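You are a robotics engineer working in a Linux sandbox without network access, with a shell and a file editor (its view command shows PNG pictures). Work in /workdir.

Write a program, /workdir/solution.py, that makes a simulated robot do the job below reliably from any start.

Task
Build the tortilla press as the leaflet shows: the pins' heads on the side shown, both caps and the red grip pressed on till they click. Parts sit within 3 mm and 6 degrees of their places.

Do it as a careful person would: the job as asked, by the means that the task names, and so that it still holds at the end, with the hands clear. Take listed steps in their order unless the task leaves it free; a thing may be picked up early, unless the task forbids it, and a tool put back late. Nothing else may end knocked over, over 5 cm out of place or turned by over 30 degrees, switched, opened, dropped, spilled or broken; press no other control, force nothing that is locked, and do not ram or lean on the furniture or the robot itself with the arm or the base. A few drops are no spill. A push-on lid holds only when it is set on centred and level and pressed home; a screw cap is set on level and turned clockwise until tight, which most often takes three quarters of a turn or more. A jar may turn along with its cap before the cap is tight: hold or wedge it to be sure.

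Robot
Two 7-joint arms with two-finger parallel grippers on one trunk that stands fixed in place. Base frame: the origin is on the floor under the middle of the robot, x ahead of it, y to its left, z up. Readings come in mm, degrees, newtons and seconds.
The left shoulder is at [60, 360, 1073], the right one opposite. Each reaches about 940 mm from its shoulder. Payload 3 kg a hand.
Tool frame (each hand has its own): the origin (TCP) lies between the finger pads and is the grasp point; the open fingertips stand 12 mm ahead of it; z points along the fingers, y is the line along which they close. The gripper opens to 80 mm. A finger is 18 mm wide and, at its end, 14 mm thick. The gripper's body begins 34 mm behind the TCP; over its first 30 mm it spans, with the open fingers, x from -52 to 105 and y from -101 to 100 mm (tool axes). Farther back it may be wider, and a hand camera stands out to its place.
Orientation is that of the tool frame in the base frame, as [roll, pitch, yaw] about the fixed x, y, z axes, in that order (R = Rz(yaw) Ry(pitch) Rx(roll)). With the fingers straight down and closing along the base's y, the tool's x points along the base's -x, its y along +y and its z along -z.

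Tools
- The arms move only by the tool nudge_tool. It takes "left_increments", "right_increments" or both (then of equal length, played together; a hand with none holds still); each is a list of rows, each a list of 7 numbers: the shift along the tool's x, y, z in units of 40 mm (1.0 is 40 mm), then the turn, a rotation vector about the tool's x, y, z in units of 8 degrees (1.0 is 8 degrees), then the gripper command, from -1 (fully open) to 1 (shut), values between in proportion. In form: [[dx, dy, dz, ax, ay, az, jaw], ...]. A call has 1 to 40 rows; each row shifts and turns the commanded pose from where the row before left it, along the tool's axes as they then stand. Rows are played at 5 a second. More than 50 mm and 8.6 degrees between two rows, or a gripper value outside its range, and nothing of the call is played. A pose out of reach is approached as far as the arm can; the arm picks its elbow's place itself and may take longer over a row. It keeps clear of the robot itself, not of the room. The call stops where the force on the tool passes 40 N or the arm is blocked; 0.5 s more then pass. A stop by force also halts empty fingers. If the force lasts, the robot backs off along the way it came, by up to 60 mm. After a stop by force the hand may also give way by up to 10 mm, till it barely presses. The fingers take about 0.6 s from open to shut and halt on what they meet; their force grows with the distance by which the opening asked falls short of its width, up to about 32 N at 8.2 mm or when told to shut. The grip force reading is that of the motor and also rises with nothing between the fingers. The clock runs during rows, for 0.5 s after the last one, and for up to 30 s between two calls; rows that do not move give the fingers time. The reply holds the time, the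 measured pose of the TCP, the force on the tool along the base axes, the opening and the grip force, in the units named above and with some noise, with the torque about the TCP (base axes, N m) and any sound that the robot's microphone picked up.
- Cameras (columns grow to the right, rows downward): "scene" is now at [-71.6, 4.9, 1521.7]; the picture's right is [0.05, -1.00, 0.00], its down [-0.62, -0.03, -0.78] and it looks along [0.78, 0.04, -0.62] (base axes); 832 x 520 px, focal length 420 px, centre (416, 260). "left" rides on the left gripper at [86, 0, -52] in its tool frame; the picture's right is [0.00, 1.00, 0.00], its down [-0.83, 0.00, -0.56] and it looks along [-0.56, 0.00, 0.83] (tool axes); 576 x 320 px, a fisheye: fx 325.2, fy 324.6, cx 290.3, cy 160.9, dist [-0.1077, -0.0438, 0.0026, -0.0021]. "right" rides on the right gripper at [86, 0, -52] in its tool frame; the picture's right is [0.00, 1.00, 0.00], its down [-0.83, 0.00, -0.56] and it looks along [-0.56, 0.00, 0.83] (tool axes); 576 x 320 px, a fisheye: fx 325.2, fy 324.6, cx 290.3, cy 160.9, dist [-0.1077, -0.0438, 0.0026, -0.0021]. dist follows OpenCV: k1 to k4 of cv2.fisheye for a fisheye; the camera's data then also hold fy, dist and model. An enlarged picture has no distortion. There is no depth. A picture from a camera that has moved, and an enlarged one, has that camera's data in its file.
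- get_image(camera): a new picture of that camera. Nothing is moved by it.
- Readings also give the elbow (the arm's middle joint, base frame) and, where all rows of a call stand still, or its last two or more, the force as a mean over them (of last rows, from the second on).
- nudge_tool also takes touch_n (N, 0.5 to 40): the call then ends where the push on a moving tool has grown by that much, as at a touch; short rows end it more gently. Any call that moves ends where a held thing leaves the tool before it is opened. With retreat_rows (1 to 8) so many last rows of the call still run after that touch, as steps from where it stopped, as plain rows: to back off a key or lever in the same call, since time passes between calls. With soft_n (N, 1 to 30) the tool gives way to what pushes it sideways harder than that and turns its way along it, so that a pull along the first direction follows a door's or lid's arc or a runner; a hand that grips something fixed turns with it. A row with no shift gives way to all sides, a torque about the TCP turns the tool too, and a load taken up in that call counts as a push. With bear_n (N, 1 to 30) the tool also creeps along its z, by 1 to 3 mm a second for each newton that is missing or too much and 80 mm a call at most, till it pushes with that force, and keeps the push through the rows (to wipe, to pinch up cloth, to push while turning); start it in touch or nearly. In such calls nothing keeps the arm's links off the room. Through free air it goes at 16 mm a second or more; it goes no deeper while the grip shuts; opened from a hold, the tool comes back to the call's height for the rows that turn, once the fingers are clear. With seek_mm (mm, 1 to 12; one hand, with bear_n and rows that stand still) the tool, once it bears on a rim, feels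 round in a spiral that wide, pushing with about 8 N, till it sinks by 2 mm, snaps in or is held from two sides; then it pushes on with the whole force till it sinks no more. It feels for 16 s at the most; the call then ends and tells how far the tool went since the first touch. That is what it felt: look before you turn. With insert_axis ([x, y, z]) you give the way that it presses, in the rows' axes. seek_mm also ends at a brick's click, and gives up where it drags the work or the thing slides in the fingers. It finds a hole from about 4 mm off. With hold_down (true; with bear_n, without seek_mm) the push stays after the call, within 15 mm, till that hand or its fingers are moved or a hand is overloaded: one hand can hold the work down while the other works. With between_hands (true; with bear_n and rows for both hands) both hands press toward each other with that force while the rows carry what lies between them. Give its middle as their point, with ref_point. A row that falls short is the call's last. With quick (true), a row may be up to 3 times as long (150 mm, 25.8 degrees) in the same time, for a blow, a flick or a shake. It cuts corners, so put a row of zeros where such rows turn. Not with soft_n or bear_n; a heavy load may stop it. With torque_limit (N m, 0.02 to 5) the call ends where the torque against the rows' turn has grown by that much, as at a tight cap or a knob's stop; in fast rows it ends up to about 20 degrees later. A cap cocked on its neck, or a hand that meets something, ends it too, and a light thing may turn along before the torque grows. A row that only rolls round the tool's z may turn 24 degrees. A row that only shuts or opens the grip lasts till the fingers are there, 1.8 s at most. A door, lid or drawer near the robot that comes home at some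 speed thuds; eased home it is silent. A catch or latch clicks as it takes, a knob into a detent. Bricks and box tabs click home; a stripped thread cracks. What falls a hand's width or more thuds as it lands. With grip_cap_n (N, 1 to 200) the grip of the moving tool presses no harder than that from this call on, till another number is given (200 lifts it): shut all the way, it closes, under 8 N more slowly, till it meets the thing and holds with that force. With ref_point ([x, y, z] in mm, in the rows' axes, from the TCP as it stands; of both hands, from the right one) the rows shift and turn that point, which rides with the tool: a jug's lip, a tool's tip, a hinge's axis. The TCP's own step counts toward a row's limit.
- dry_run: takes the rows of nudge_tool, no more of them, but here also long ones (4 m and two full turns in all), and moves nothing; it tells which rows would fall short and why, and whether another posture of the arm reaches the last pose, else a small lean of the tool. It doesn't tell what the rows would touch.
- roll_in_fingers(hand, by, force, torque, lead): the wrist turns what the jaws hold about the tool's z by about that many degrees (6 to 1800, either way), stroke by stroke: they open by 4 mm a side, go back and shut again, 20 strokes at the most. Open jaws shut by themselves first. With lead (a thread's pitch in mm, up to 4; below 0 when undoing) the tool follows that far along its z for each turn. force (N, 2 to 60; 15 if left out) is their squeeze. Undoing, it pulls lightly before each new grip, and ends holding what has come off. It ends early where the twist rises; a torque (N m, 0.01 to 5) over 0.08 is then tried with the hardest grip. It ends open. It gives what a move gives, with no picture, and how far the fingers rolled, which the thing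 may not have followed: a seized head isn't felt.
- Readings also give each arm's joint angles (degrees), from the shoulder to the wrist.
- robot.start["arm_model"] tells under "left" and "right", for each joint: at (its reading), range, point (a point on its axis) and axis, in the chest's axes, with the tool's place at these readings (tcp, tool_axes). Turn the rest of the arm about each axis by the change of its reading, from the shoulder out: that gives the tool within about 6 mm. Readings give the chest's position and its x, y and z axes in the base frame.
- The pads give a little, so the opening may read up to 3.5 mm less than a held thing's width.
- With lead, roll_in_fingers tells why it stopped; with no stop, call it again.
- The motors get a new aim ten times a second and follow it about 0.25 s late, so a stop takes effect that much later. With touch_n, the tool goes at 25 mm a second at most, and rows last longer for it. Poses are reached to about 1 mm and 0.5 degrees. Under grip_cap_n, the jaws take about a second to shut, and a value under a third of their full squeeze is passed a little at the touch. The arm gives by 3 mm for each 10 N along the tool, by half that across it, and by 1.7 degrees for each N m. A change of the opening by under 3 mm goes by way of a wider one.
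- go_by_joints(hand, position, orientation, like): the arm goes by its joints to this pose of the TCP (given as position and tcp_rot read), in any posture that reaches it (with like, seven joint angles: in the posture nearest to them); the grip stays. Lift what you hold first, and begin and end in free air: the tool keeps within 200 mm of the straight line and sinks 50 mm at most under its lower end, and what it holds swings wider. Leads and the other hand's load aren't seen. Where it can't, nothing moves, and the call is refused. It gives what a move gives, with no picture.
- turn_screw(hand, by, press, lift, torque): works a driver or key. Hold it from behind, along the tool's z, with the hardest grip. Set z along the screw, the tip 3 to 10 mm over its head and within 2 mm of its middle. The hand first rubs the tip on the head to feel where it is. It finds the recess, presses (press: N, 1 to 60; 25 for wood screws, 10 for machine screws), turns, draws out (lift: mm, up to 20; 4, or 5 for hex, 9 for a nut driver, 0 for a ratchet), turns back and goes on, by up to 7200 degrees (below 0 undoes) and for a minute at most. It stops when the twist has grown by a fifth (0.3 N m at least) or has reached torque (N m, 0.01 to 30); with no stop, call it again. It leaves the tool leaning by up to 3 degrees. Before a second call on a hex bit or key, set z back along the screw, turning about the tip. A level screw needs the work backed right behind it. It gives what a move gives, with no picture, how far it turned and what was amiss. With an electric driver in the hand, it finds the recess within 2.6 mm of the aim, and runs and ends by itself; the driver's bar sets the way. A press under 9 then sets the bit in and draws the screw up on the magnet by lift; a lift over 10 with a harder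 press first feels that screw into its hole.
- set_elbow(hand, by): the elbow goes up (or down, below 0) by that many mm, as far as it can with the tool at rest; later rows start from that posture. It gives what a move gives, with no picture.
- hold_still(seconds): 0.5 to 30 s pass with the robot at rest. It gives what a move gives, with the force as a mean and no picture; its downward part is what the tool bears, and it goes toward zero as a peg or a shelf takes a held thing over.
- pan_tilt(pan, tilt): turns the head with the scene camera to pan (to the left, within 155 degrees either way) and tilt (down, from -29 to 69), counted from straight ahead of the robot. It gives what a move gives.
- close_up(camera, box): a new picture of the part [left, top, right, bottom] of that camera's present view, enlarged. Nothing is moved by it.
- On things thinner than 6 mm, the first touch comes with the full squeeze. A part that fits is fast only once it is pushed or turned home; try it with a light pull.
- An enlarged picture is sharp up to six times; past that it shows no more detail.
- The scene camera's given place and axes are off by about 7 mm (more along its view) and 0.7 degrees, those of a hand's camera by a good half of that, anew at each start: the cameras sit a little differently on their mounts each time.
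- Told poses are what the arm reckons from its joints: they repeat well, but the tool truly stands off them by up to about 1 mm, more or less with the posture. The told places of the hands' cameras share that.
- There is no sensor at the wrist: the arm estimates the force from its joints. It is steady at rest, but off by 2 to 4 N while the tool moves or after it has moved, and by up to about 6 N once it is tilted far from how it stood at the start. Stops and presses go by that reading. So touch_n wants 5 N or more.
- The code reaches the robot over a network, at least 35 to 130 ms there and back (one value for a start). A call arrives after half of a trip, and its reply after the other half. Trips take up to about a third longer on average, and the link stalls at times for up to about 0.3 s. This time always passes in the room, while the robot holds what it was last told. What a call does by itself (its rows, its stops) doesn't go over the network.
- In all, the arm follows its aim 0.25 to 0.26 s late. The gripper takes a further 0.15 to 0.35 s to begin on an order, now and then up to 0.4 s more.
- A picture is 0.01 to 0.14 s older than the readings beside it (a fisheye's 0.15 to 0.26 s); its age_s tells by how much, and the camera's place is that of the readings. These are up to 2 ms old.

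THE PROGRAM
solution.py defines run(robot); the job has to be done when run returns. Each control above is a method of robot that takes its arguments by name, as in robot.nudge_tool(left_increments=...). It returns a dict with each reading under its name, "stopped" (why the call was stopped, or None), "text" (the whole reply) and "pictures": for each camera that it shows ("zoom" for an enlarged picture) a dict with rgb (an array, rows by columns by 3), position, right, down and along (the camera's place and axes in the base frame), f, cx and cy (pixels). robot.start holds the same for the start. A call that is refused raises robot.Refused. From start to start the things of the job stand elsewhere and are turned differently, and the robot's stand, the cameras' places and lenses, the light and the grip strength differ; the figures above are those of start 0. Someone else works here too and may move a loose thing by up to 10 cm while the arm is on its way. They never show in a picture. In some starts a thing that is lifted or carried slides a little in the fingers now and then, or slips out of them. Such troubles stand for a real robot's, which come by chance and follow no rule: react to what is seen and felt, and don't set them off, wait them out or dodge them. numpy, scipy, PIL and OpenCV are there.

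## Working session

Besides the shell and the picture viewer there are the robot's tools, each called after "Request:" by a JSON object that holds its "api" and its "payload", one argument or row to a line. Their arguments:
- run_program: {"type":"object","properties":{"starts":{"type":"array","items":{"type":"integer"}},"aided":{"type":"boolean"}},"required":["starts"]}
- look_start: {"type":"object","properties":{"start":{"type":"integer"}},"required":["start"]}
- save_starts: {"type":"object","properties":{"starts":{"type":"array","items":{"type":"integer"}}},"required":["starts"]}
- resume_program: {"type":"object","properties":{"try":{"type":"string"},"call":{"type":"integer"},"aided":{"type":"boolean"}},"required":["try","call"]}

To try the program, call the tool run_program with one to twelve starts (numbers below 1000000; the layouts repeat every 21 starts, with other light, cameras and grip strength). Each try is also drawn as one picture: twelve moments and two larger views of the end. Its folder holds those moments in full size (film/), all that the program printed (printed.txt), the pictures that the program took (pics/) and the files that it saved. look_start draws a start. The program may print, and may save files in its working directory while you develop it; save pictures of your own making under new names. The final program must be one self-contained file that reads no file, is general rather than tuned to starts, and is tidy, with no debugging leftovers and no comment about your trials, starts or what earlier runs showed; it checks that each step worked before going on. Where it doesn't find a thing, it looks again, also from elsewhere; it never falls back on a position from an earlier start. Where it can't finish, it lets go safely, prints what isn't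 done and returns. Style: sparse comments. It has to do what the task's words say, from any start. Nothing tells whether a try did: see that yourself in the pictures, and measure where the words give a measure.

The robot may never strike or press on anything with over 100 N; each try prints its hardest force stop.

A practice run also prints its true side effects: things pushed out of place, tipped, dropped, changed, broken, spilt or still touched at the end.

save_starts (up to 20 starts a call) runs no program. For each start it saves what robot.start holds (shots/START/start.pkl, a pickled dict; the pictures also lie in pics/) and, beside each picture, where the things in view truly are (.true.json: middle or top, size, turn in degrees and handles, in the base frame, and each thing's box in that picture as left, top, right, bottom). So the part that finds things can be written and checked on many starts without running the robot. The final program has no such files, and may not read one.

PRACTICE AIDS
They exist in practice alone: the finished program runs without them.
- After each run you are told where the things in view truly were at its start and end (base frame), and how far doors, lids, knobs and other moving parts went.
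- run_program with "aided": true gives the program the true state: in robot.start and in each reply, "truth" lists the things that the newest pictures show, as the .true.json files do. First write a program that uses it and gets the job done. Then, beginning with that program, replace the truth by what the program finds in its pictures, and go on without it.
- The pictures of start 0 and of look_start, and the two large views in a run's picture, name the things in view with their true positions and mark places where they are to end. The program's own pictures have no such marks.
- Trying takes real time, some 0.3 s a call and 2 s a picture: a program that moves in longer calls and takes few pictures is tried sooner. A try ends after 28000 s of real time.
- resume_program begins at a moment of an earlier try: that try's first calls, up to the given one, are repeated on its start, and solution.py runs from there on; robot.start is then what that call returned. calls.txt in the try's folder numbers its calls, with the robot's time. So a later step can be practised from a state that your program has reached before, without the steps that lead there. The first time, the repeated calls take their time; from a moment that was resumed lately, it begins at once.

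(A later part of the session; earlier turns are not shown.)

```bash
cd /workdir; sed -n 1500,1800p solution.py
```

```text
        self.travel(arm, goal)
        return self.inspect(arm, thing, reach, slack)

    def refit(self, shot, thing, sigmas, reach=2.5):
        """Adjusts the pose of a thing of the press in a picture that may show only a part of it."""
        T, support = fit([shot], thing.shape, thing.pose, sigmas, reach, self.base.pose[:3, :3],
                         cover=self.room.cover(thing))
        if support > 0.5:
            thing.pose = T
        return support > 0.5

    def way_out(self, thing):
        """The shift that frees a part: along its seat if it is in one, else up."""
        local = inv(self.base.pose) @ thing.pose
        for seat, (home, way, distance) in SEATS.items():
            offset = (home - local)[:3, 3]
            if seat.endswith(thing.kind) and norm(np.cross(offset, way)) < 5 and -12 < offset @ way < distance - 6:
                return self.base.pose[:3, :3] @ way * (offset @ way - distance)
        return np.zeros(3)

    def seize(self, arm, thing, usable):
        """Closes a hand on a thing and gives the grasp; None if a closer look leaves no usable one."""
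        body = self.body
        self.park(body.other(arm))
        arm.asked = 80
        grasp = self.plan.grasp(arm, thing, usable)
        for share, reach in ((1, 14), (0.4, 5)):
            if grasp:
                self.travel(arm, self.plan.within_reach(arm, backed(grasp.tool, grasp.back * share)), grasp.tool)
                before = thing.pose
                self.inspect(arm, thing, reach)
                same = max(apart(before, thing.pose)) < 2.5 and Grasp(thing.pose @ inv(grasp.held), thing, grasp.width)
                grasp = self.plan.grasp(arm, thing, usable) or same
        if not grasp:
            return None
        body.set_jaws(arm, grasp.opening)
        if apart(arm.pose, backed(grasp.tool, 26))[0] > 8:
            self.travel(arm, backed(grasp.tool, 26), grasp.tool)
        body.trim(arm, backed(grasp.tool, 26), 0.9)
        if body.feel(arm, grasp.tool, 8, 3):
            raise Setback(f'the fingers met something on their way to the {thing.kind}')
        body.trim(arm, grasp.tool, 0.9)
        body.shut(arm)
        if not grasp.width - 6 < arm.opening < grasp.width + 2.5:
            raise Setback(f'the fingers did not close on the {thing.kind}')
        return grasp

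    def take(self, arm, thing, usable):
        if grasp := self.seize(arm, thing, usable):
            thing.attach(arm)
            thing.local = shifted(thing.local, -Y * apply(thing.local, inv(grasp.held)[:3, 3])[1])
            arm.load, arm.width = thing, grasp.width
        return bool(grasp)

    def pick(self, arm, thing, usable):
        if taken := self.take(arm, thing, usable):
            self.lift(arm)
        return taken

    def lift(self, arm):
        out = self.way_out(arm.load)
        self.body.go(arm, shifted(arm.pose, out if out.any() else Z * 22), 6)
        self.check_load(arm)

    def let_go(self, arm, carrier=None, back=60):
        if thing := arm.load:
            thing.attach(carrier)
        arm.load = None
        self.body.set_jaws(arm, min(80, arm.opening + 12))
        self.body.go(arm, self.plan.within_reach(arm, backed(arm.pose, back)), 10)

    def put_down(self, arm, wanted=None):
        """Lays the held part in the place that is wanted, or else as near as can be."""
        thing = arm.load
        self.look_in_hand(arm, [self.body.shoot(arm, apply(thing.pose, thing.shape.corners * 1.3))])
        places = [] if wanted is None else [wanted]
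        places += itertools.islice(self.plan.places(thing, [*places, arm.pose][0][:3, 3], arm), 300)
        neat = ((self.plan.setting_down(arm, thing, thing.local, arm.width, place), place) for place in places)
        anyhow = ((self.plan.dropping(arm, place), None) for place in places[::8])
        tool, place = next((way for way in itertools.chain(neat, anyhow) if way[0] is not None), (None, None))
        if tool is None:
            raise Setback(f'there is no place to put the {thing.kind} down')
        self.travel(arm, shifted(tool, Z * 16))
        self.body.feel(arm, shifted(tool, -Z * 1.5), 6, 1.2)
        self.body.go(arm, shifted(arm.pose, Z * 0.8))
        self.check_load(arm)
        self.let_go(arm, back=40)
        thing.pose = place
        if place is None:
            raise Setback(f'the {thing.kind} could not be put down level')

    def free_hands(self):
        """Puts down what the hands hold and takes them away from the counter."""
        for arm in sorted(self.body.arms, key=lambda a: a.load is not None):
            with contextlib.suppress(Setback):
                self.check_load(arm)
                if arm.load:
                    self.lift(arm)
                    self.put_down(arm)
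            with contextlib.suppress(Setback):
                if arm.load:
                    self.body.feel(arm, shifted(arm.pose, Z * (self.room.top + 12 - arm.pose[2, 3])), 6, 2)
                if arm.load or arm.pose[2, 3] < self.room.top + 160:
                    self.let_go(arm)
            with contextlib.suppress(Setback):
                self.park(arm)

    def look_in_hand(self, arm, shots):
        """Finds how the part lies between the fingers; it may have slid or swung in them."""
        thing, axes, middle = arm.load, arm.pose[:3, :3], arm.pose[:3, 3]
        shape, cover = thing.shape, self.room.cover(thing)
        if shape.period and abs(thing.local[1, 0]) < 0.1:
            flat = turned(thing.local, swing(thing.local[:3, 0], thing.local[:3, 0] * (X + Z)), np.zeros(3))
            thing.local = shifted(flat, -Y * flat[1, 3])
        rolls = [thing.pose @ frame(R=rot(X * a)) for a in (spread(1, 1) * shape.period / 3 if shape.period else [0])]
        swings = spread(16, 1.5 if shape.radius > 100 else 4)
        guesses = [turned(T, axes[:, 1] * a, middle) for T in rolls for a in swings]
        slides = grid(spread(9, 1.3), [0], spread(9, 1.3)) @ axes.T
        starts = [thing.pose] + [T for _, T in search(shots[0], shape, guesses, slides, 1.3, cover, 2)]
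        play = (2, 0.4, 1.5, 1.5 if shape.period else 0.02, 1, 0.4)

        def best_fit(poses, bonus):
            found = [fit(shots, shape, T, play, 2, axes, pivot=middle, cover=cover) for T in poses]
            return max(found, key=lambda f: f[1] + bonus * (f is found[0]))

        T, support = best_fit(starts, 0.1)
        if support < 0.8 and thing.kind == 'pin':
            # The bright stripe along the shaft can pass for its edge.
            tips = apply(arm.pose, Z * 5)
            T, support = best_fit([turned(T, axes[:, 1] * a, tips) for a in (0, -3.5, 3.5, -7, 7)], 0.05)
        if support > 0.45:
            thing.pose = T
        return support > 0.45

    def slide_base(self, yaw, wanted_y):
        """Drags the base to the front of the counter and turns it to a yaw; tells whether there was a way."""
        body, base = self.body, self.base
        for _ in range(6):
            paths = list(itertools.islice(self.plan.slides(yaw, np.clip(base.pose[1, 3], wanted_y, wanted_y + 35)), 3))
            if paths and apart(paths[0][-1], base.pose)[0] < 18 and abs(wrap(yaw - yaw_of(base.pose))) < 7:
                break
            drags = [(self.plan.drag(body.arms, path), len(path)) for path in paths]
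            if not any(drag[3] for drag, _ in drags):
                return False
            arm, hold, opening, path = next((drag for drag, whole in drags if len(drag[3]) > min(whole - 1, 12)),
                                            max((drag for drag, _ in drags), key=lambda drag: len(drag[3])))
            self.park(body.other(arm))
            arm.asked = 80
            self.travel(arm, backed(base.pose @ hold, 75), base.pose @ hold)
            self.inspect(arm, base, 10)
            body.trim(arm, backed(base.pose @ hold, 50), 1)
            if body.feel(arm, base.pose @ hold, 8):
                raise Setback('the fingers met something on their way to the base')
            body.shut(arm, opening)
            if arm.opening < 26:
                raise Setback('the fingers did not close on the base')
            # The hand takes a part of the weight, so that the base slides without jerks.
            raised = [shifted(T @ hold, Z * (2.5 if opening else 5)) for T in path]
            stopped = body.play({arm: raised + [path[-1] @ hold]}, 2)
            T = arm.pose @ inv(hold)
            base.pose = level(*T[:2, 3], base.pose[2, 3], yaw_of(T))
            self.let_go(arm)
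            if stopped and 'left the tool' not in stopped:
                raise Setback('the base met something')
            self.locate(base, arm=arm)
        return True


# ---------------------------------------------------------------- the job

class Builder(Worker):
    def __init__(self, robot):
        super().__init__(robot)
        self.fitted, self.rest_drawn = {}, False

    def fetch(self, arms, seat):
        """Gets a part for a seat into one of these hands."""
        kind = seat.split()[-1]
        parts = [t for t in self.room.known(*self.fitted.values()) if t.kind == kind] or [self.look_about(kind)]
        parts.sort(key=lambda t: not self.way_out(t).any())
        remedies = [lambda: self.locate(parts[0])]
        remedies += [lambda: self.draw_out(options), lambda: self.make_room(parts[0])] * 2
        for _ in range(9):
            options = [(arm, thing, self.plan.good_for(arm, thing, seat)) for thing in parts for arm in arms]
            for option in options:
                if self.plan.grasp(*option) and self.pick(*option):
                    return option[0]
            if not self.bring_nearer(options):
                if not remedies:
                    break
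                remedies.pop(0)()
        raise Setback(f'there is no way to bring the {kind} to its place')

    def bring_nearer(self, options):
        """Moves a part to where a hand gets a usable grasp on it; tells whether there was a way to try."""
        for giver, (taker, thing, usable) in itertools.product((self.right, self.left), options):
            if (place := self.plan.relay(giver, taker, thing, usable)) is not None:
                if self.pick(giver, thing,
                             lambda g: self.plan.setting_down(giver, thing, g.held, g.width, place) is not None):
                    self.put_down(giver, place)
                return True
        return False

    def make_room(self, thing):
        """Draws the rest nearer for a pin that is too far, or slides the base away from a part that is too near it."""
        (_, y, z), yaw = thing.pose[:3, 3], yaw_of(self.base.pose)
        if thing in self.room.on_rest() and not self.rest_drawn:
            self.draw_rest(self.right)
        elif abs(y - self.base.pose[1, 3]) < 185 and z < self.room.top + 32:
            if self.slide_base(yaw - wrap(yaw, 180), y + (200 if y < self.base.pose[1, 3] else -235)):
                self.review()

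    def draw_out(self, options):
        """Draws a part that is boxed in into the open, with the shut fingers pressed on its top."""
        body, plan, thing = self.body, self.plan, options[0][1]

        def fetchable():
            return any(plan.grasp(*option) or any(plan.relay(giver, *option) is not None for giver in body.arms)
                       for option in options if option[1] is thing)

        for arm, hold, shift in plan.tugs(body.arms, thing, fetchable):
            self.park(body.other(arm))
            arm.asked = 80
            self.travel(arm, backed(thing.pose @ hold, 70), thing.pose @ hold)
            self.inspect(arm, thing, 14)
            body.set_jaws(arm, 0)
            top = frame((thing.pose @ hold)[:3, 3], arm.pose[:3, :3])
            body.trim(arm, shifted(top, Z * 12), 1)
            body.feel(arm, shifted(top, -Z * 4), 5, 1)
            body.play({arm: arm.leg(arm.pose, shifted(arm.pose, shift), 4)}, bear_n=6)
            body.go(arm, backed(arm.pose, 50))
            thing.pose = shifted(thing.pose, shift)
            self.locate(thing, arm=arm)
            break

    def draw_rest(self, arm):
        """The rest is no part of the press, so it is moved once only, and by less than 5 cm."""
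        rest, pins = self.room.rest, self.room.on_rest()
        if self.seize(arm, rest, bool):
            self.rest_drawn, start = True, arm.pose
            self.body.feel(arm, shifted(start, unit((arm.hubs[0] - rest.pose[:3, 3]) * [1, 1, 0]) * 41), 12, 4)
            for thing in (rest, *pins):
                thing.pose = shifted(thing.pose, (arm.pose - start)[:3, 3] * [1, 1, 0])
            self.let_go(arm)

    def footing(self, seat):
        """The pose of the base as the part that this seat is on has it."""
        if seat not in UNDER:
            return self.base.pose
        T = self.fitted[UNDER[seat]].pose
        flips = [np.eye(3)] + FLIPS.get(UNDER[seat], [])
        return max((T @ frame(R=flip) @ inv(SEATS[UNDER[seat]][0]) for flip in flips), key=lambda T: T[2, 2])

    def sight(self, arm, seat):
        """Measures the held part against the press, from the hand and from the head."""
        thing, base = arm.load, self.base
        home = base.pose @ SEATS[seat][0]
        around = np.vstack([apply(thing.pose, thing.shape.corners), cube(home[:3, 3], 60)])
        near = self.body.shoot(arm, around)
        seen = thing.kind != 'plate' and self.refit(near, base, BASE_PLAY)
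        if seat in UNDER:
            self.refit(near, self.fitted[UNDER[seat]], (0.7, 1.5, 0.3, 0.1, 0.1, 0.8))
        far = self.body.shoot_scene(np.vstack([around, apply(base.pose, base.shape.corners)]))
        T, support = fit([far], base.shape, base.pose, (3, 3, 0.3, 0.1, 0.1, 0.2), 3, far.pose[:3, :3],
                         cover=self.room.cover(base))
        shots = [near]
        if near.f <= 450:
            shots.insert(0, self.body.shoot(arm, apply(thing.pose, thing.shape.corners * 1.3), 300))
        if support > 0.5 and apart(T, base.pose)[0] < 7:
            far.pose = base.pose @ inv(T) @ far.pose
            shots += [far] if thing.kind != 'cap' else []
        elif not seen:
            raise Setback('the base is not where it was')
        if not self.look_in_hand(arm, shots):
            raise Setback(f'the {thing.kind} is not seen in the hand')

    def aim(self, arm, seat):
        """The pose of the hand when the part that it holds is home."""
        tool = self.plan.seating(arm, arm.load, arm.load.local, arm.width, seat, self.footing(seat))
        if tool is None:
            raise Setback(f'the {arm.load.kind} is held badly')
        return shifted(tool, self.base.pose[:3, 0] * AIM_OFF.get(seat, 0))

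    def line_up(self, arm, seat):
        """Brings the held part in line with its seat; gives the hand's pose at home and the way in."""
        _, way, distance = SEATS[seat]
        for look in range(5):
            self.check_load(arm)
            tool, inward = self.aim(arm, seat), self.footing(seat)[:3, :3] @ way
            staged = shifted(tool, -inward * (distance + (0 if look else 8)))
            error = (staged - arm.pose)[:3, 3]
            settled = look and norm(np.cross(error, inward)) < 1.5 and apart(staged, arm.pose)[1] < 1
            if look == 0 or apart(staged, arm.pose)[1] > 20:
                self.travel(arm, staged, tool)
            else:
                self.body.trim(arm, staged)
            if settled or look == 4:
                return tool, inward
            self.sight(arm, seat)

    def slide_in(self, arm, seat, depth, enough, helper=None):
```

```bash
cd /workdir; sed -n 1800,2060p solution.py
```

```text
    def slide_in(self, arm, seat, depth, enough, helper=None):
        """Slides the held part to a depth from home; where it catches, it is drawn back and tried a little aside."""
        post = helper and helper.pose
        for offset in ((0, 0), (0, 0), (0, 1.4), (0, -1.4), (1.3, 0), (-1.3, 0), (0, 2.8), (0, -2.8)):
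            tool, inward = self.line_up(arm, seat)
            start = arm.pose
            tool = shifted(tool, offset[0] * tool[:3, 1] + offset[1] * np.cross(inward, tool[:3, 1]))
            if any(offset):
                self.body.trim(arm, shifted(tool, -inward * SEATS[seat][2]))
            self.body.feel(arm, shifted(tool, inward * depth), 8, 1.5)
            self.check_load(arm)
            yielded = (helper.pose - post)[:3, 3] @ inward if helper else 0
            if (arm.pose - tool)[:3, 3] @ inward - yielded > enough:
                return tool, inward
            self.body.go(arm, start, 5)
            if yielded > 1:
                self.body.feel(helper, post, 6, 0.7)
        if seat == 'high pin':
            self.fitted.pop('lever').attach(None)
        raise Setback(f'the {seat} does not go in')

    def press(self, arm, seat, helper=None):
        """Pushes the held part on, against the other hand if there is one, till it clicks."""
        body, clicks, post = self.body, self.body.clicks, helper and helper.pose
        tool, inward = self.slide_in(arm, seat, -3, -5.5, helper)
        idle = arm.force
        if body.clicks == clicks:
            body.feel(arm, shifted(tool, inward), 7, 0.5)
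        for _ in range(24):
            self.check_load(arm)
            beyond, push = (arm.pose - tool)[:3, 3] @ inward, (idle - arm.force) @ inward
            if body.clicks > clicks or beyond > 6 or push > 25:
                break
            steps = {arm: [shifted(arm.pose, inward * 0.7)]}
            if helper:
                lag = 0.7 if push > helper.force @ inward + 6 else np.clip((helper.pose - post)[:3, 3] @ inward, 0, 1)
                steps[helper] = [shifted(helper.pose, -inward * lag)]
            if body.play(steps):
                break
        eased = np.clip((idle - arm.force) @ inward * 0.15, 0, 3)
        body.play({hand: [shifted(hand.pose, inward * by)] for hand, by in ((arm, -eased), (helper, eased)) if hand})
        if body.clicks <= clicks:
            body.feel(arm, shifted(tool, -inward * SEATS[seat][2]), 20, 3)
            raise Setback(f'the {seat} did not click')

    def straighten(self, arm, seat):
        """Brings the plate or the lever into line with the base, by the held part that is on it."""
        home, under, hinge = SEATS[seat][0], self.fitted[UNDER[seat]], HINGES[UNDER[seat]]
        ways, play = (X + Y, 1.3) if seat == 'block' else (Y, 0)

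        def offset():
            return (inv(self.base.pose) @ arm.load.pose - home)[:3, 3] * ways

        before, height = offset(), arm.pose[2, 3] + 0.6
        for goal in (-unit(before) * play, 0) if norm(before) > 0.7 else ():
            for _ in range(3):
                miss = self.base.pose[:3, :3] @ (goal - offset())
                target = shifted(arm.pose, miss + Z * (height - arm.pose[2, 3]))
                if norm(miss) < 0.4 or self.body.feel(arm, target, 8, 0.7):
                    break
        under.local = turned(under.local, Z * np.degrees((offset() - before)[1] / (home[0, 3] - hinge[0])), hinge)

    def correct(self, seat):
        """Takes hold of the block or the grip again while it is seen to sit too far aside."""
        thing = self.fitted[seat]

        def usable(grasp):
            return abs(grasp.tool[:3, 1] @ self.base.pose[:3, 1]) > 0.9

        for _ in range(2):
            aside = norm(self.error(thing, seat)[0] * (X + Y if seat == 'block' else Y))
            arm = aside > 1.9 and next((a for a in self.body.arms if self.plan.grasp(a, thing, usable)), None)
            if not arm or not self.take(arm, thing, usable):
                break
            self.straighten(arm, seat)
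            self.leave(arm, seat)

    def butt_lever(self, arm):
        """Brings the lever's hole in line with the posts' by touching the stop behind them."""
        along, aimed = self.base.pose[:3, 0], shifted(arm.pose, -self.base.pose[:3, 0] * AIM_OFF['lever'])
        touched = self.body.feel(arm, shifted(aimed, along * 6 + Z * 0.5), 6, 0.6)
        self.body.go(arm, shifted(arm.pose, -along * 1.8) if touched else aimed)
        arm.load.pose = shifted(arm.load.pose, along * (SEATS['lever'][0] - inv(self.base.pose) @ arm.load.pose)[0, 3])

    def measure(self, shot, thing, seat):
        """Finds a part on the press; tells whether it is seen in its seat. A pin may stand out, a hinged part swing."""
        shape, (home, way, _), believed = thing.shape, SEATS[seat], thing.local
        guesses, shifts = [believed, frame(home[:3, 3], believed[:3, :3])], np.zeros((1, 3))
        if shape.period:
            guesses = [T @ frame(R=rot(X * shape.period * k / 3)) for T in guesses for k in range(3)]
            shifts = np.outer(np.arange(-30 if thing.kind == 'pin' else -6, 7, 1.2), self.base.pose[:3, :3] @ way)
        elif seat in HINGES:
            guesses = [turned(believed, Z * a, HINGES[seat]) for a in spread(6, 0.3)]
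        guesses = [self.base.pose @ T for T in guesses]
        (_, thing.pose), = search(shot, shape, guesses, shifts, 1.2, self.room.cover(thing), 1)
        spin = 10 * abs(way) if shape.period else np.zeros(3)
        seen = self.refit(shot, thing, (2, 3, 0.5, *(1.5 + spin)), 3)
        offset, angle = self.error(thing, seat, apply(inv(home), HINGES[seat]) if seat in HINGES else None)
        if not seen or norm(np.cross(offset, way) if thing.kind == 'pin' else offset) > 4 or angle > 5:
            thing.local = believed
            return False
        if not shape.period:
            upright = turned(thing.local, swing(thing.local[:3, 2], np.sign(thing.local[2, 2]) * Z))
            thing.local = frame((*upright[:2, 3], home[2, 3]), upright[:3, :3])
        return True

    def error(self, thing, seat, point=None):
        """How a part's middle, or another point of it, lies from its place, and how far the part is turned."""
        home, T = SEATS[seat][0], thing.local
        offset = apply(T - home, thing.shape.centre if point is None else point)
        if thing.shape.period:
            return offset, norm(swing(T[:3, 0], home[:3, 0]))
        return offset, min(apart(T @ frame(R=flip), home)[1] for flip in [np.eye(3)] + FLIPS.get(thing.kind, []))

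    def leave(self, arm, seat):
        """Lets go of a part and looks whether it is in its seat, if need be also from higher up."""
        thing, clicks = arm.load, self.body.clicks
        self.let_go(arm, self.base, 130 if thing.shape.radius > 100 else 70)
        for look in range(2):
            if look:
                self.locate(self.base, arm=arm)
            pose, corners = thing.pose, thing.shape.corners
            shot = self.body.shoot(arm, apply(pose, corners * 1.2 + np.sign(corners) * 25))
            self.refit(shot, self.base, BASE_PLAY)
            thing.pose = pose
            if seen := self.measure(shot, thing, seat):
                break
        if self.body.clicks < clicks or not (seen or seat in PRESSED):
            self.fitted.pop(seat, None)
            thing.attach(None)
            raise Setback(f'the {seat} is not in its place')
        self.fitted[seat] = thing

    def bring_base_round(self, first):
        """The base is to stand in reach, with its low posts toward the robot and room for a hand beside the lever."""
        room, (x, y), yaw = self.room, self.base.pose[:2, 3], yaw_of(self.base.pose)
        if first or abs(x - room.front - BERTH) > 30 or abs(yaw) > 14 or not -140 < y < 215:
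            beside = [t.pose[1, 3] + 192 for t in room.known() if t.kind in ('lever', 'grip') and t.carrier is None]
            if not self.slide_base(0, min(max([0, *beside]), 175)) and abs(yaw_of(self.base.pose)) > 25:
                raise Setback('there is no way to turn the base')

    def fit_plate(self):
        plate, yaw = self.room.plate, yaw_of(self.base.pose)
        usable = self.plan.good_for(self.left, plate, 'plate')
        if plate.local is not None and not self.plan.grasp(self.left, plate, usable):
            self.slide_base(yaw - wrap(yaw, 180), self.base.pose[1, 3])
        self.fit_loose([self.left, self.right], 'plate')

    def fit_loose(self, arms, seat):
        arm = self.fetch(arms, seat)
        self.slide_in(arm, seat, *((-2.5, -7) if arm.load.kind == 'pin' else (1.5, -2.5)))
        if seat in UNDER:
            self.straighten(arm, seat)
        if seat == 'lever':
            self.butt_lever(arm)
        self.leave(arm, seat)
        if seat == 'block':
            self.correct(seat)

    def back_pin(self, arm, seat):
        """Pushes a pin home with the shut fingers of a hand and keeps them there."""
        body, pin = self.body, self.fitted[seat]
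        out = Y * (12 + max(0, -self.error(pin, seat)[0][1]))
        head = apply(SEATS[seat][0], X * -48.5)
        holds = [frame(head - R @ (-8, 0, 11), R) for R in (pointing(-90, 30, lean) for lean in (15, 25, 5, 35))]
        hold = next((h for h in holds if self.plan.fits(arm, self.base.pose @ shifted(h, -out), [0])), None)
        if hold is None:
            raise Setback('the head of the pin is out of reach')
        arm.asked = 80
        self.travel(arm, backed(self.base.pose @ shifted(hold, -out), 60))
        self.refit(body.shoot(arm, cube(apply(self.base.pose, head), 70)), self.base, (2, 2, 0.6, 0.1, 0.1, 0.5))
        body.set_jaws(arm, 0)
        before = self.base.pose @ shifted(hold, -out)
        body.trim(arm, backed(before, 25))
        if body.feel(arm, before, 8, 2):
            raise Setback('the fingers met something on their way to the pin')
        body.feel(arm, self.base.pose @ shifted(hold, Y), 6, 0.7)
        if (inv(self.base.pose) @ arm.pose - hold)[1, 3] < -7:
            raise Setback('the pin does not go home')
        pin.local = shifted(pin.local, -Y * self.error(pin, seat)[0][1])

    def fit_cap(self, seat):
        arm, helper, across = self.fetch([self.left], seat), self.right, self.base.pose[:3, 1]
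        self.travel(arm, shifted(self.aim(arm, seat), across * 50))
        self.back_pin(helper, seat.replace('cap', 'pin'))
        self.press(arm, seat, helper)
        self.body.go(helper, backed(shifted(helper.pose, -across * 8), 40), 6)
        self.park(helper)
        self.leave(arm, seat)

    def fit_grip(self):
        arm = self.fetch([self.right, self.left], 'grip')
        self.press(arm, 'grip')
        # Pressing has driven the lever to the end of its play.
        self.body.go(arm, shifted(arm.pose, -self.base.pose[:3, 0] * 1.2))
        self.straighten(arm, 'grip')
        self.leave(arm, 'grip')
        self.correct('grip')

    def step(self, seat):
        if seat == 'plate':
            return self.fit_plate()
        self.bring_base_round(seat == 'low pin')
        if seat in UNDER:
            self.review()
        if seat == 'grip':
            return self.fit_grip()
        if seat.endswith('cap'):
            return self.fit_cap(seat)
        self.fit_loose([self.left, self.right] if seat == 'block' else [self.right, self.left], seat)

    def review(self):
        """Looks over the press; a loose part that has left its seat counts as not fitted."""
        shot = self.locate(self.base)
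        seen = [seat for seat, thing in self.fitted.items() if self.measure(shot, thing, seat)]
        last = next(reversed(self.fitted), 'grip')
        if last not in seen and last not in PRESSED:
            self.fitted.pop(last).attach(None)
            raise Setback(f'the {last} has left its place')
        return seen

    def build(self):
        setbacks = in_a_row = 0
        while len(self.fitted) < len(SEATS) and setbacks < 40 and in_a_row < 9:
            try:
                if not self.ready:
                    self.first_look(setbacks)
                elif in_a_row:
                    self.free_hands()
                    self.overview()
                    self.review()
                self.step(next(seat for seat in SEATS if seat not in self.fitted))
                in_a_row = 0
            except Exception as setback:
                print(f'Setback: {setback}.')
                setbacks, in_a_row = setbacks + 1, in_a_row + 1
            self.plan.caution = np.clip(3 - in_a_row, 0, 2)
        self.finish()

    def sits_true(self, seat):
        """Whether a part is within the tolerance. A pin or a cap can only be off along its axis."""
        offset, angle = self.error(self.fitted[seat], seat)
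        return norm(offset * (Y if seat.endswith(('pin', 'cap')) else 1)) <= TOLERANCE[0] and angle <= TOLERANCE[1]

    def finish(self):
        undone = [seat for seat in SEATS if seat not in self.fitted]
        with contextlib.suppress(Setback):
            undone = undone or [seat for seat in self.review() if not self.sits_true(seat)]
        if self.ready:
            self.free_hands()
        print(f'Not in place: {", ".join(undone)}.' if undone else 'The press is built.')


def run(robot):
    Builder(robot).build()
```

Request:
{"api": "run_program", "payload": {
  "starts": [20,103,105,106,107,108,109,110,111,112,113,114],
  "aided": false
}}

```text
start 20: the program ran to its end; ended at 670 s after 346 calls; force stops 0; side effects: none; picture: runs/041_start20/film.png
truly, at the start (base frame, mm): press base middle [810.0, 34.0, 970.0], turned 2.0 degrees; top plate middle [634.0, 273.0, 940.0], turned 21.0 degrees; pressure block middle [570.0, 541.0, 930.0], turned 67.0 degrees; press lever middle [719.0, -99.0, 926.0], turned 178.0 degrees; pivot pin middle [712.0, -266.0, 930.0], turned 72.0 degrees; pivot pin middle [765.0, -284.0, 930.0], turned 72.0 degrees; lever grip middle [582.0, -194.0, 929.0], turned 166.0 degrees; pin cap middle [599.0, -277.0, 924.0], turned 19.0 degrees; pin cap middle [670.0, -374.0, 924.0], turned 14.0 degrees; pin rest middle [734.0, -288.0, 923.0], turned -108.0 degrees; tortilla press leaflet middle [881.0, 378.0, 1048.0], turned -90.0 degrees
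truly, at the end (base frame, mm): press base middle [641.0, 78.0, 970.0], turned -7.0 degrees; top plate middle [624.0, 80.0, 973.0], turned -7.0 degrees; pressure block middle [694.0, 72.0, 983.0], turned 173.0 degrees; press lever middle [631.0, 79.0, 1009.0], turned -9.0 degrees; pivot pin middle [746.0, 63.0, 1008.0], turned -7.0 degrees; pivot pin middle [532.0, 87.0, 977.0], turned -7.0 degrees; lever grip middle [490.0, 95.0, 1009.0], turned -54.0 degrees; pin cap middle [538.0, 133.0, 977.0], turned -7.0 degrees; pin cap middle [751.0, 109.0, 1008.0], turned -7.0 degrees
truly, parts that move: wrap drawer slides from 0 (shut) to 357 (open) mm: 0 at the start, 0 to 0 on the way, 0 at the end; baking tool drawer slides from 0 (shut) to 357 (open) mm: 0 at the start, 0 to 0 on the way, 0 at the end
The press is built.

start 103: the program ran to its end; ended at 666 s after 350 calls; force stops 0; side effects: none; picture: runs/041_start103/film.png
truly, at the start (base frame, mm): press base middle [768.0, 24.0, 970.0], turned 3.0 degrees; top plate middle [643.0, 291.0, 940.0], turned -89.0 degrees; pressure block middle [641.0, 530.0, 930.0], turned -176.0 degrees; press lever middle [714.0, -117.0, 926.0], turned 175.0 degrees; pivot pin middle [830.0, -298.0, 930.0], turned 98.0 degrees; pivot pin middle [885.0, -290.0, 930.0], turned 98.0 degrees; lever grip middle [707.0, -221.0, 929.0], turned 155.0 degrees; pin cap middle [542.0, -250.0, 924.0], turned 34.0 degrees; pin cap middle [619.0, -281.0, 924.0], turned -12.0 degrees
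truly, at the end (base frame, mm): press base middle [647.0, 70.0, 970.0], turned -3.0 degrees; top plate middle [629.0, 71.0, 973.0], turned -3.0 degrees; pressure block middle [701.0, 67.0, 983.0], turned 177.0 degrees; press lever middle [636.0, 71.0, 1009.0], turned 0.0 degrees; pivot pin middle [538.0, 72.0, 977.0], turned -2.0 degrees; pivot pin middle [752.0, 63.0, 1008.0], turned -3.0 degrees; lever grip middle [495.0, 77.0, 1009.0], turned 64.0 degrees; pin cap middle [539.0, 118.0, 977.0], turned -2.0 degrees; pin cap middle [754.0, 109.0, 1008.0], turned -3.0 degrees
truly, parts that move: wrap drawer slides from 0 (shut) to 357 (open) mm: 0 at the start, 0 to 0 on the way, 0 at the end; baking tool drawer slides from 0 (shut) to 357 (open) mm: 0 at the start, 0 to 0 on the way, 0 at the end
The press is built.

start 105: the program ran to its end; ended at 724 s after 371 calls; force stops 0; side effects: none; picture: runs/041_start105/film.png
truly, at the start (base frame, mm): press base middle [703.0, -32.0, 970.0], turned 178.0 degrees; top plate middle [627.0, 227.0, 940.0], turned -2.0 degrees; pressure block middle [667.0, 412.0, 930.0], turned 157.0 degrees; press lever middle [718.0, -171.0, 926.0], turned -174.0 degrees; pivot pin middle [788.0, -319.0, 930.0], turned 62.0 degrees; pivot pin middle [838.0, -345.0, 930.0], turned 62.0 degrees; lever grip middle [742.0, -232.0, 929.0], turned -178.0 degrees; pin cap middle [580.0, -319.0, 924.0], turned -16.0 degrees; pin cap middle [551.0, -361.0, 924.0], turned 18.0 degrees; pin rest middle [807.0, -344.0, 923.0], turned -118.0 degrees; tortilla press leaflet middle [882.0, 303.0, 1048.0], turned -90.0 degrees
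truly, at the end (base frame, mm): press base middle [642.0, 26.0, 970.0], turned 3.0 degrees; top plate middle [625.0, 25.0, 973.0], turned 3.0 degrees; pressure block middle [696.0, 28.0, 983.0], turned -178.0 degrees; press lever middle [632.0, 25.0, 1009.0], turned 4.0 degrees; pivot pin middle [748.0, 28.0, 1008.0], turned 3.0 degrees; pivot pin middle [533.0, 17.0, 977.0], turned 3.0 degrees; lever grip middle [491.0, 19.0, 1009.0], turned 81.0 degrees; pin cap middle [745.0, 74.0, 1008.0], turned 3.0 degrees; pin cap middle [531.0, 63.0, 977.0], turned 3.0 degrees
truly, parts that move: wrap drawer slides from 0 (shut) to 357 (open) mm: 0 at the start, 0 to 0 on the way, 0 at the end; baking tool drawer slides from 0 (shut) to 357 (open) mm: 0 at the start, 0 to 0 on the way, 0 at the end
Setback: the plate is not where it was.
Setback: the left hand did not get to its place (stopped in row 30 (left hand): the held thing left the tool; the commanded pose is now the measured one).
The press is built.

start 106: the program ran to its end; ended at 665 s after 335 calls; force stops 0; side effects: none; picture: runs/041_start106/film.png
truly, at the start (base frame, mm): press base middle [746.0, -76.0, 970.0], turned 4.0 degrees; top plate middle [650.0, 199.0, 940.0], turned 79.0 degrees; pressure block middle [659.0, 390.0, 930.0], turned -19.0 degrees; press lever middle [735.0, -205.0, 926.0], turned -179.0 degrees; pivot pin middle [820.0, -381.0, 930.0], turned 93.0 degrees; pivot pin middle [876.0, -379.0, 930.0], turned 93.0 degrees; lever grip middle [593.0, -301.0, 929.0], turned 179.0 degrees; pin cap middle [725.0, -276.0, 924.0], turned 31.0 degrees; pin cap middle [655.0, -422.0, 924.0], turned 27.0 degrees; tortilla press leaflet middle [870.0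, 279.0, 1048.0], turned -91.0 degrees
truly, at the end (base frame, mm): press base middle [649.0, -29.0, 970.0], turned -3.0 degrees; top plate middle [631.0, -27.0, 973.0], turned -3.0 degrees; pressure block middle [703.0, -31.0, 983.0], turned -3.0 degrees; press lever middle [639.0, -28.0, 1009.0], turned -7.0 degrees; pivot pin middle [540.0, -27.0, 977.0], turned -2.0 degrees; pivot pin middle [754.0, -37.0, 1008.0], turned -3.0 degrees; lever grip middle [497.0, -22.0, 1009.0], turned -1.0 degrees; pin cap middle [756.0, 10.0, 1008.0], turned -3.0 degrees; pin cap middle [542.0, 20.0, 977.0], turned -3.0 degrees
truly, parts that move: wrap drawer slides from 0 (shut) to 357 (open) mm: 0 at the start, 0 to 0 on the way, 0 at the end; baking tool drawer slides from 0 (shut) to 357 (open) mm: 0 at the start, 0 to 0 on the way, 0 at the end
Setback: the grip is not where it was.
The press is built.

start 107: the program ran to its end; ended at 920 s after 416 calls; force stops 0; side effects: none; picture: runs/041_start107/film.png
truly, at the start (base frame, mm): press base middle [725.0, 70.0, 970.0], turned 173.0 degrees; top plate middle [674.0, 335.0, 940.0], turned -94.0 degrees; pressure block middle [544.0, 448.0, 930.0], turned -178.0 degrees; press lever middle [727.0, -71.0, 926.0], turned 180.0 degrees; pivot pin middle [838.0, -155.0, 930.0], turned 83.0 degrees; pivot pin middle [893.0, -162.0, 930.0], turned 83.0 degrees; lever grip middle [710.0, -132.0, 929.0], turned -164.0 degrees; pin cap middle [684.0, -242.0, 924.0], turned -15.0 degrees; pin cap middle [535.0, -163.0, 924.0], turned -6.0 degrees; tortilla press leaflet middle [879.0, 410.0, 1048.0], turned -90.0 degrees; pin rest middle [864.0, -172.0, 923.0], turned -97.0 degrees
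truly, at the end (base frame, mm): press base middle [641.0, 114.0, 970.0], turned -2.0 degrees; top plate middle [623.0, 114.0, 973.0], turned -2.0 degrees; pressure block middle [695.0, 112.0, 983.0], turned 178.0 degrees; press lever middle [649.0, 113.0, 1011.0], turned -179.0 degrees; pivot pin middle [532.0, 114.0, 977.0], turned -2.0 degrees; pivot pin middle [894.0, -162.0, 930.0], turned -111.0 degrees; lever grip middle [710.0, -132.0, 929.0], turned -164.0 degrees; pin cap middle [684.0, -242.0, 924.0], turned -15.0 degrees; pin cap middle [533.0, 161.0, 977.0], turned -2.0 degrees
truly, parts that move: wrap drawer slides from 0 (shut) to 357 (open) mm: 0 at the start, 0 to 0 on the way, 0 at the end; baking tool drawer slides from 0 (shut) to 357 (open) mm: 0 at the start, 0 to 0 on the way, 0 at the end
Setback: the lever is not in its place.
Setback: the lever is not in its place.
Setback: the right hand did not get to its place (stopped in row 9 (right hand): the held thing left the tool; the commanded pose is now the measured one).
Setback: the lever is not where it was.
Setback: the lever is out of reach.
Setback: the lever is not where it was.
Setback: the lever is out of reach.
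Setback: the lever is out of reach.
Setback: the lever is not where it was.
Not in place: lever, high pin, high cap, grip.

start 108: the program ran to its end; ended at 687 s after 352 calls; force stops 0; side effects: none; picture: runs/041_start108/film.png
truly, at the start (base frame, mm): press base middle [797.0, 83.0, 970.0], turned 2.0 degrees; top plate middle [619.0, 351.0, 940.0], turned 76.0 degrees; pressure block middle [634.0, 540.0, 930.0], turned 178.0 degrees; press lever middle [726.0, -62.0, 926.0], turned 171.0 degrees; pivot pin middle [833.0, -253.0, 930.0], turned 114.0 degrees; pivot pin middle [884.0, -231.0, 930.0], turned 114.0 degrees; lever grip middle [751.0, -163.0, 929.0], turned 175.0 degrees; pin cap middle [609.0, -130.0, 924.0], turned 4.0 degrees; pin cap middle [623.0, -309.0, 924.0], turned -26.0 degrees; tortilla press leaflet middle [846.0, 453.0, 1048.0], turned -90.0 degrees; pin rest middle [864.0, -254.0, 923.0], turned -66.0 degrees
truly, at the end (base frame, mm): press base middle [648.0, 125.0, 970.0], turned -2.0 degrees; top plate middle [630.0, 126.0, 973.0], turned -2.0 degrees; pressure block middle [702.0, 123.0, 983.0], turned -3.0 degrees; press lever middle [637.0, 126.0, 1009.0], turned 0.0 degrees; pivot pin middle [539.0, 126.0, 977.0], turned -2.0 degrees; pivot pin middle [754.0, 118.0, 1008.0], turned -2.0 degrees; lever grip middle [495.0, 132.0, 1009.0], turned 49.0 degrees; pin cap middle [541.0, 173.0, 977.0], turned -2.0 degrees; pin cap middle [756.0, 165.0, 1008.0], turned -2.0 degrees
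truly, parts that move: wrap drawer slides from 0 (shut) to 357 (open) mm: 0 at the start, 0 to 0 on the way, 0 at the end; baking tool drawer slides from 0 (shut) to 357 (open) mm: 0 at the start, 0 to 0 on the way, 0 at the end
Setback: the plate is not where it was.
The press is built.

start 109: the program ran to its end; ended at 730 s after 398 calls; force stops 0; side effects: none; picture: runs/041_start109/film.png
truly, at the start (base frame, mm): press base middle [829.0, 72.0, 970.0], turned -3.0 degrees; top plate middle [694.0, 303.0, 940.0], turned -82.0 degrees; pressure block middle [630.0, 529.0, 930.0], turned -74.0 degrees; press lever middle [770.0, -76.0, 926.0], turned 177.0 degrees; pivot pin middle [760.0, -205.0, 930.0], turned 101.0 degrees; pivot pin middle [816.0, -194.0, 930.0], turned 101.0 degrees; lever grip middle [649.0, -138.0, 929.0], turned -174.0 degrees; pin cap middle [628.0, -231.0, 924.0], turned 0.0 degrees; pin cap middle [627.0, -294.0, 924.0], turned -34.0 degrees; pin rest middle [791.0, -213.0, 923.0], turned -79.0 degrees; tortilla press leaflet middle [909.0, 425.0, 1048.0], turned -91.0 degrees
truly, at the end (base frame, mm): press base middle [701.0, 110.0, 970.0], turned -2.0 degrees; top plate middle [684.0, 111.0, 973.0], turned -2.0 degrees; pressure block middle [755.0, 108.0, 983.0], turned 177.0 degrees; press lever middle [692.0, 111.0, 1009.0], turned -4.0 degrees; pivot pin middle [807.0, 103.0, 1008.0], turned -2.0 degrees; pivot pin middle [592.0, 111.0, 977.0], turned -2.0 degrees; lever grip middle [550.0, 115.0, 1009.0], turned -47.0 degrees; pin cap middle [594.0, 157.0, 977.0], turned -2.0 degrees; pin cap middle [808.0, 150.0, 1008.0], turned 178.0 degrees
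truly, parts that move: wrap drawer slides from 0 (shut) to 357 (open) mm: 0 at the start, 0 to 0 on the way, 0 at the end; baking tool drawer slides from 0 (shut) to 357 (open) mm: 0 at the start, 0 to 0 on the way, 0 at the end
Setback: the block is not seen in the hand.
Setback: the right hand did not get to its place (stopped in row 9 (right hand): the held thing left the tool; the commanded pose is now the measured one).
The press is built.

start 110: the program ran to its end; ended at 584 s after 308 calls; force stops 0; side effects: none; picture: runs/041_start110/film.png
truly, at the start (base frame, mm): press base middle [752.0, 78.0, 970.0], turned 1.0 degrees; top plate middle [645.0, 376.0, 940.0], turned -92.0 degrees; pressure block middle [645.0, 601.0, 930.0], turned -135.0 degrees; press lever middle [754.0, -52.0, 926.0], turned 179.0 degrees; pivot pin middle [811.0, -146.0, 930.0], turned 50.0 degrees; pivot pin middle [854.0, -182.0, 930.0], turned 50.0 degrees; lever grip middle [584.0, -158.0, 929.0], turned 171.0 degrees; pin cap middle [540.0, -86.0, 924.0], turned -16.0 degrees; pin cap middle [609.0, -309.0, 924.0], turned -29.0 degrees; pin rest middle [824.0, -174.0, 923.0], turned -130.0 degrees; tortilla press leaflet middle [861.0, 392.0, 1048.0], turned -89.0 degrees
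truly, at the end (base frame, mm): press base middle [652.0, 82.0, 970.0], turned 1.0 degrees; top plate middle [634.0, 83.0, 973.0], turned 0.0 degrees; pressure block middle [705.0, 83.0, 983.0], turned 0.0 degrees; press lever middle [642.0, 82.0, 1009.0], turned -2.0 degrees; pivot pin middle [757.0, 80.0, 1008.0], turned 1.0 degrees; pivot pin middle [542.0, 78.0, 977.0], turned 0.0 degrees; lever grip middle [500.0, 81.0, 1009.0], turned -38.0 degrees; pin cap middle [542.0, 124.0, 977.0], turned 0.0 degrees; pin cap middle [757.0, 127.0, 1008.0], turned 0.0 degrees
truly, parts that move: wrap drawer slides from 0 (shut) to 357 (open) mm: 0 at the start, 0 to 0 on the way, 0 at the end; baking tool drawer slides from 0 (shut) to 357 (open) mm: 0 at the start, 0 to 0 on the way, 0 at the end
The press is built.

start 111: the program ran to its end; ended at 700 s after 338 calls; force stops 0; side effects: none; picture: runs/041_start111/film.png
truly, at the start (base frame, mm): press base middle [750.0, -76.0, 970.0], turned 172.0 degrees; top plate middle [652.0, 139.0, 940.0], turned -176.0 degrees; pressure block middle [588.0, 373.0, 930.0], turned -147.0 degrees; press lever middle [709.0, -210.0, 926.0], turned -180.0 degrees; pivot pin middle [778.0, -322.0, 930.0], turned 123.0 degrees; pivot pin middle [825.0, -292.0, 930.0], turned 123.0 degrees; lever grip middle [626.0, -275.0, 929.0], turned -171.0 degrees; pin cap middle [637.0, -330.0, 924.0], turned 17.0 degrees; pin cap middle [639.0, -389.0, 924.0], turned -29.0 degrees; pin rest middle [809.0, -318.0, 923.0], turned -57.0 degrees; tortilla press leaflet middle [879.0, 260.0, 1048.0], turned -90.0 degrees
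truly, at the end (base frame, mm): press base middle [640.0, 2.0, 970.0], turned 1.0 degrees; top plate middle [622.0, 2.0, 973.0], turned 1.0 degrees; pressure block middle [694.0, 3.0, 983.0], turned 1.0 degrees; press lever middle [630.0, 2.0, 1009.0], turned -2.0 degrees; pivot pin middle [746.0, 0.0, 1008.0], turned 1.0 degrees; pivot pin middle [531.0, -4.0, 977.0], turned 1.0 degrees; lever grip middle [488.0, -2.0, 1009.0], turned 66.0 degrees; pin cap middle [745.0, 47.0, 1008.0], turned 1.0 degrees; pin cap middle [530.0, 43.0, 977.0], turned 1.0 degrees
truly, parts that move: wrap drawer slides from 0 (shut) to 357 (open) mm: 0 at the start, 0 to 0 on the way, 0 at the end; baking tool drawer slides from 0 (shut) to 357 (open) mm: 0 at the start, 0 to 0 on the way, 0 at the end
The press is built.

start 112: the program ran to its end; ended at 634 s after 340 calls; force stops 0; side effects: none; picture: runs/041_start112/film.png
truly, at the start (base frame, mm): press base middle [796.0, 15.0, 970.0], turned -1.0 degrees; top plate middle [657.0, 247.0, 940.0], turned 104.0 degrees; pressure block middle [595.0, 437.0, 930.0], turned -129.0 degrees; press lever middle [791.0, -124.0, 926.0], turned -174.0 degrees; pivot pin middle [783.0, -258.0, 930.0], turned 78.0 degrees; pivot pin middle [838.0, -269.0, 930.0], turned 78.0 degrees; lever grip middle [582.0, -146.0, 929.0], turned 180.0 degrees; pin cap middle [657.0, -294.0, 924.0], turned 26.0 degrees; pin cap middle [561.0, -354.0, 924.0], turned 10.0 degrees; tortilla press leaflet middle [879.0, 360.0, 1048.0], turned -90.0 degrees; pin rest middle [808.0, -276.0, 923.0], turned -102.0 degrees
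truly, at the end (base frame, mm): press base middle [649.0, 65.0, 970.0], turned -1.0 degrees; top plate middle [631.0, 66.0, 973.0], turned -2.0 degrees; pressure block middle [703.0, 63.0, 983.0], turned -2.0 degrees; press lever middle [640.0, 65.0, 1009.0], turned -4.0 degrees; pivot pin middle [755.0, 59.0, 1008.0], turned -1.0 degrees; pivot pin middle [540.0, 64.0, 977.0], turned -2.0 degrees; lever grip middle [498.0, 68.0, 1009.0], turned -48.0 degrees; pin cap middle [756.0, 105.0, 1008.0], turned -2.0 degrees; pin cap middle [541.0, 111.0, 977.0], turned -2.0 degrees
truly, parts that move: wrap drawer slides from 0 (shut) to 357 (open) mm: 0 at the start, 0 to 0 on the way, 0 at the end; baking tool drawer slides from 0 (shut) to 357 (open) mm: 0 at the start, 0 to 0 on the way, 0 at the end
The press is built.

start 113: the program ran to its end; ended at 670 s after 332 calls; force stops 0; side effects: none; picture: runs/041_start113/film.png
truly, at the start (base frame, mm): press base middle [766.0, 23.0, 970.0], turned 171.0 degrees; top plate middle [696.0, 296.0, 940.0], turned -99.0 degrees; pressure block middle [624.0, 499.0, 930.0], turned -60.0 degrees; press lever middle [759.0, -110.0, 926.0], turned 180.0 degrees; pivot pin middle [751.0, -293.0, 930.0], turned 58.0 degrees; pivot pin middle [798.0, -322.0, 930.0], turned 58.0 degrees; lever grip middle [784.0, -199.0, 929.0], turned 171.0 degrees; pin cap middle [608.0, -186.0, 924.0], turned 5.0 degrees; pin cap middle [675.0, -217.0, 924.0], turned -21.0 degrees; pin rest middle [767.0, -319.0, 923.0], turned -122.0 degrees; tortilla press leaflet middle [917.0, 387.0, 1048.0], turned -88.0 degrees
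truly, at the end (base frame, mm): press base middle [689.0, 110.0, 970.0], turned 5.0 degrees; top plate middle [672.0, 109.0, 973.0], turned 4.0 degrees; pressure block middle [743.0, 114.0, 983.0], turned 4.0 degrees; press lever middle [679.0, 109.0, 1009.0], turned 2.0 degrees; pivot pin middle [795.0, 115.0, 1008.0], turned 5.0 degrees; pivot pin middle [581.0, 99.0, 977.0], turned 5.0 degrees; lever grip middle [538.0, 97.0, 1009.0], turned 27.0 degrees; pin cap middle [577.0, 145.0, 977.0], turned 5.0 degrees; pin cap middle [791.0, 161.0, 1008.0], turned 5.0 degrees
truly, parts that move: wrap drawer slides from 0 (shut) to 357 (open) mm: 0 at the start, 0 to 0 on the way, 0 at the end; baking tool drawer slides from 0 (shut) to 357 (open) mm: 0 at the start, 0 to 0 on the way, 0 at the end
The press is built.

start 114: the program ran to its end; ended at 808 s after 406 calls; force stops 0; side effects: none; picture: runs/041_start114/film.png
truly, at the start (base frame, mm): press base middle [781.0, 39.0, 970.0], turned -175.0 degrees; top plate middle [641.0, 263.0, 940.0], turned 178.0 degrees; pressure block middle [600.0, 415.0, 930.0], turned 62.0 degrees; press lever middle [736.0, -104.0, 926.0], turned 175.0 degrees; pivot pin middle [733.0, -289.0, 930.0], turned 69.0 degrees; pivot pin middle [785.0, -310.0, 930.0], turned 69.0 degrees; lever grip middle [725.0, -195.0, 929.0], turned 156.0 degrees; pin cap middle [619.0, -220.0, 924.0], turned -1.0 degrees; pin cap middle [570.0, -316.0, 924.0], turned -30.0 degrees; pin rest middle [754.0, -312.0, 923.0], turned -111.0 degrees
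truly, at the end (base frame, mm): press base middle [646.0, 80.0, 970.0], turned 1.0 degrees; top plate middle [628.0, 80.0, 973.0], turned 0.0 degrees; pressure block middle [700.0, 80.0, 983.0], turned 1.0 degrees; press lever middle [635.0, 80.0, 1009.0], turned 2.0 degrees; pivot pin middle [751.0, 78.0, 1008.0], turned 1.0 degrees; pivot pin middle [536.0, 75.0, 977.0], turned 1.0 degrees; lever grip middle [493.0, 78.0, 1009.0], turned 90.0 degrees; pin cap middle [750.0, 124.0, 1008.0], turned -179.0 degrees; pin cap middle [536.0, 122.0, 977.0], turned 1.0 degrees
truly, parts that move: wrap drawer slides from 0 (shut) to 357 (open) mm: 0 at the start, 0 to 0 on the way, 0 at the end; baking tool drawer slides from 0 (shut) to 357 (open) mm: 0 at the start, 0 to 0 on the way, 0 at the end
Setback: the right hand did not get to its place (stopped in row 16 (right hand): the held thing left the tool; the commanded pose is now the measured one).
Setback: the left hand did not get to its place (stopped in row 17 (left hand): the held thing left the tool; the commanded pose is now the measured one).
Setback: the right hand did not get to its place (stopped in row 25 (right hand): the held thing left the tool; the commanded pose is now the measured one).
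The press is built.
```

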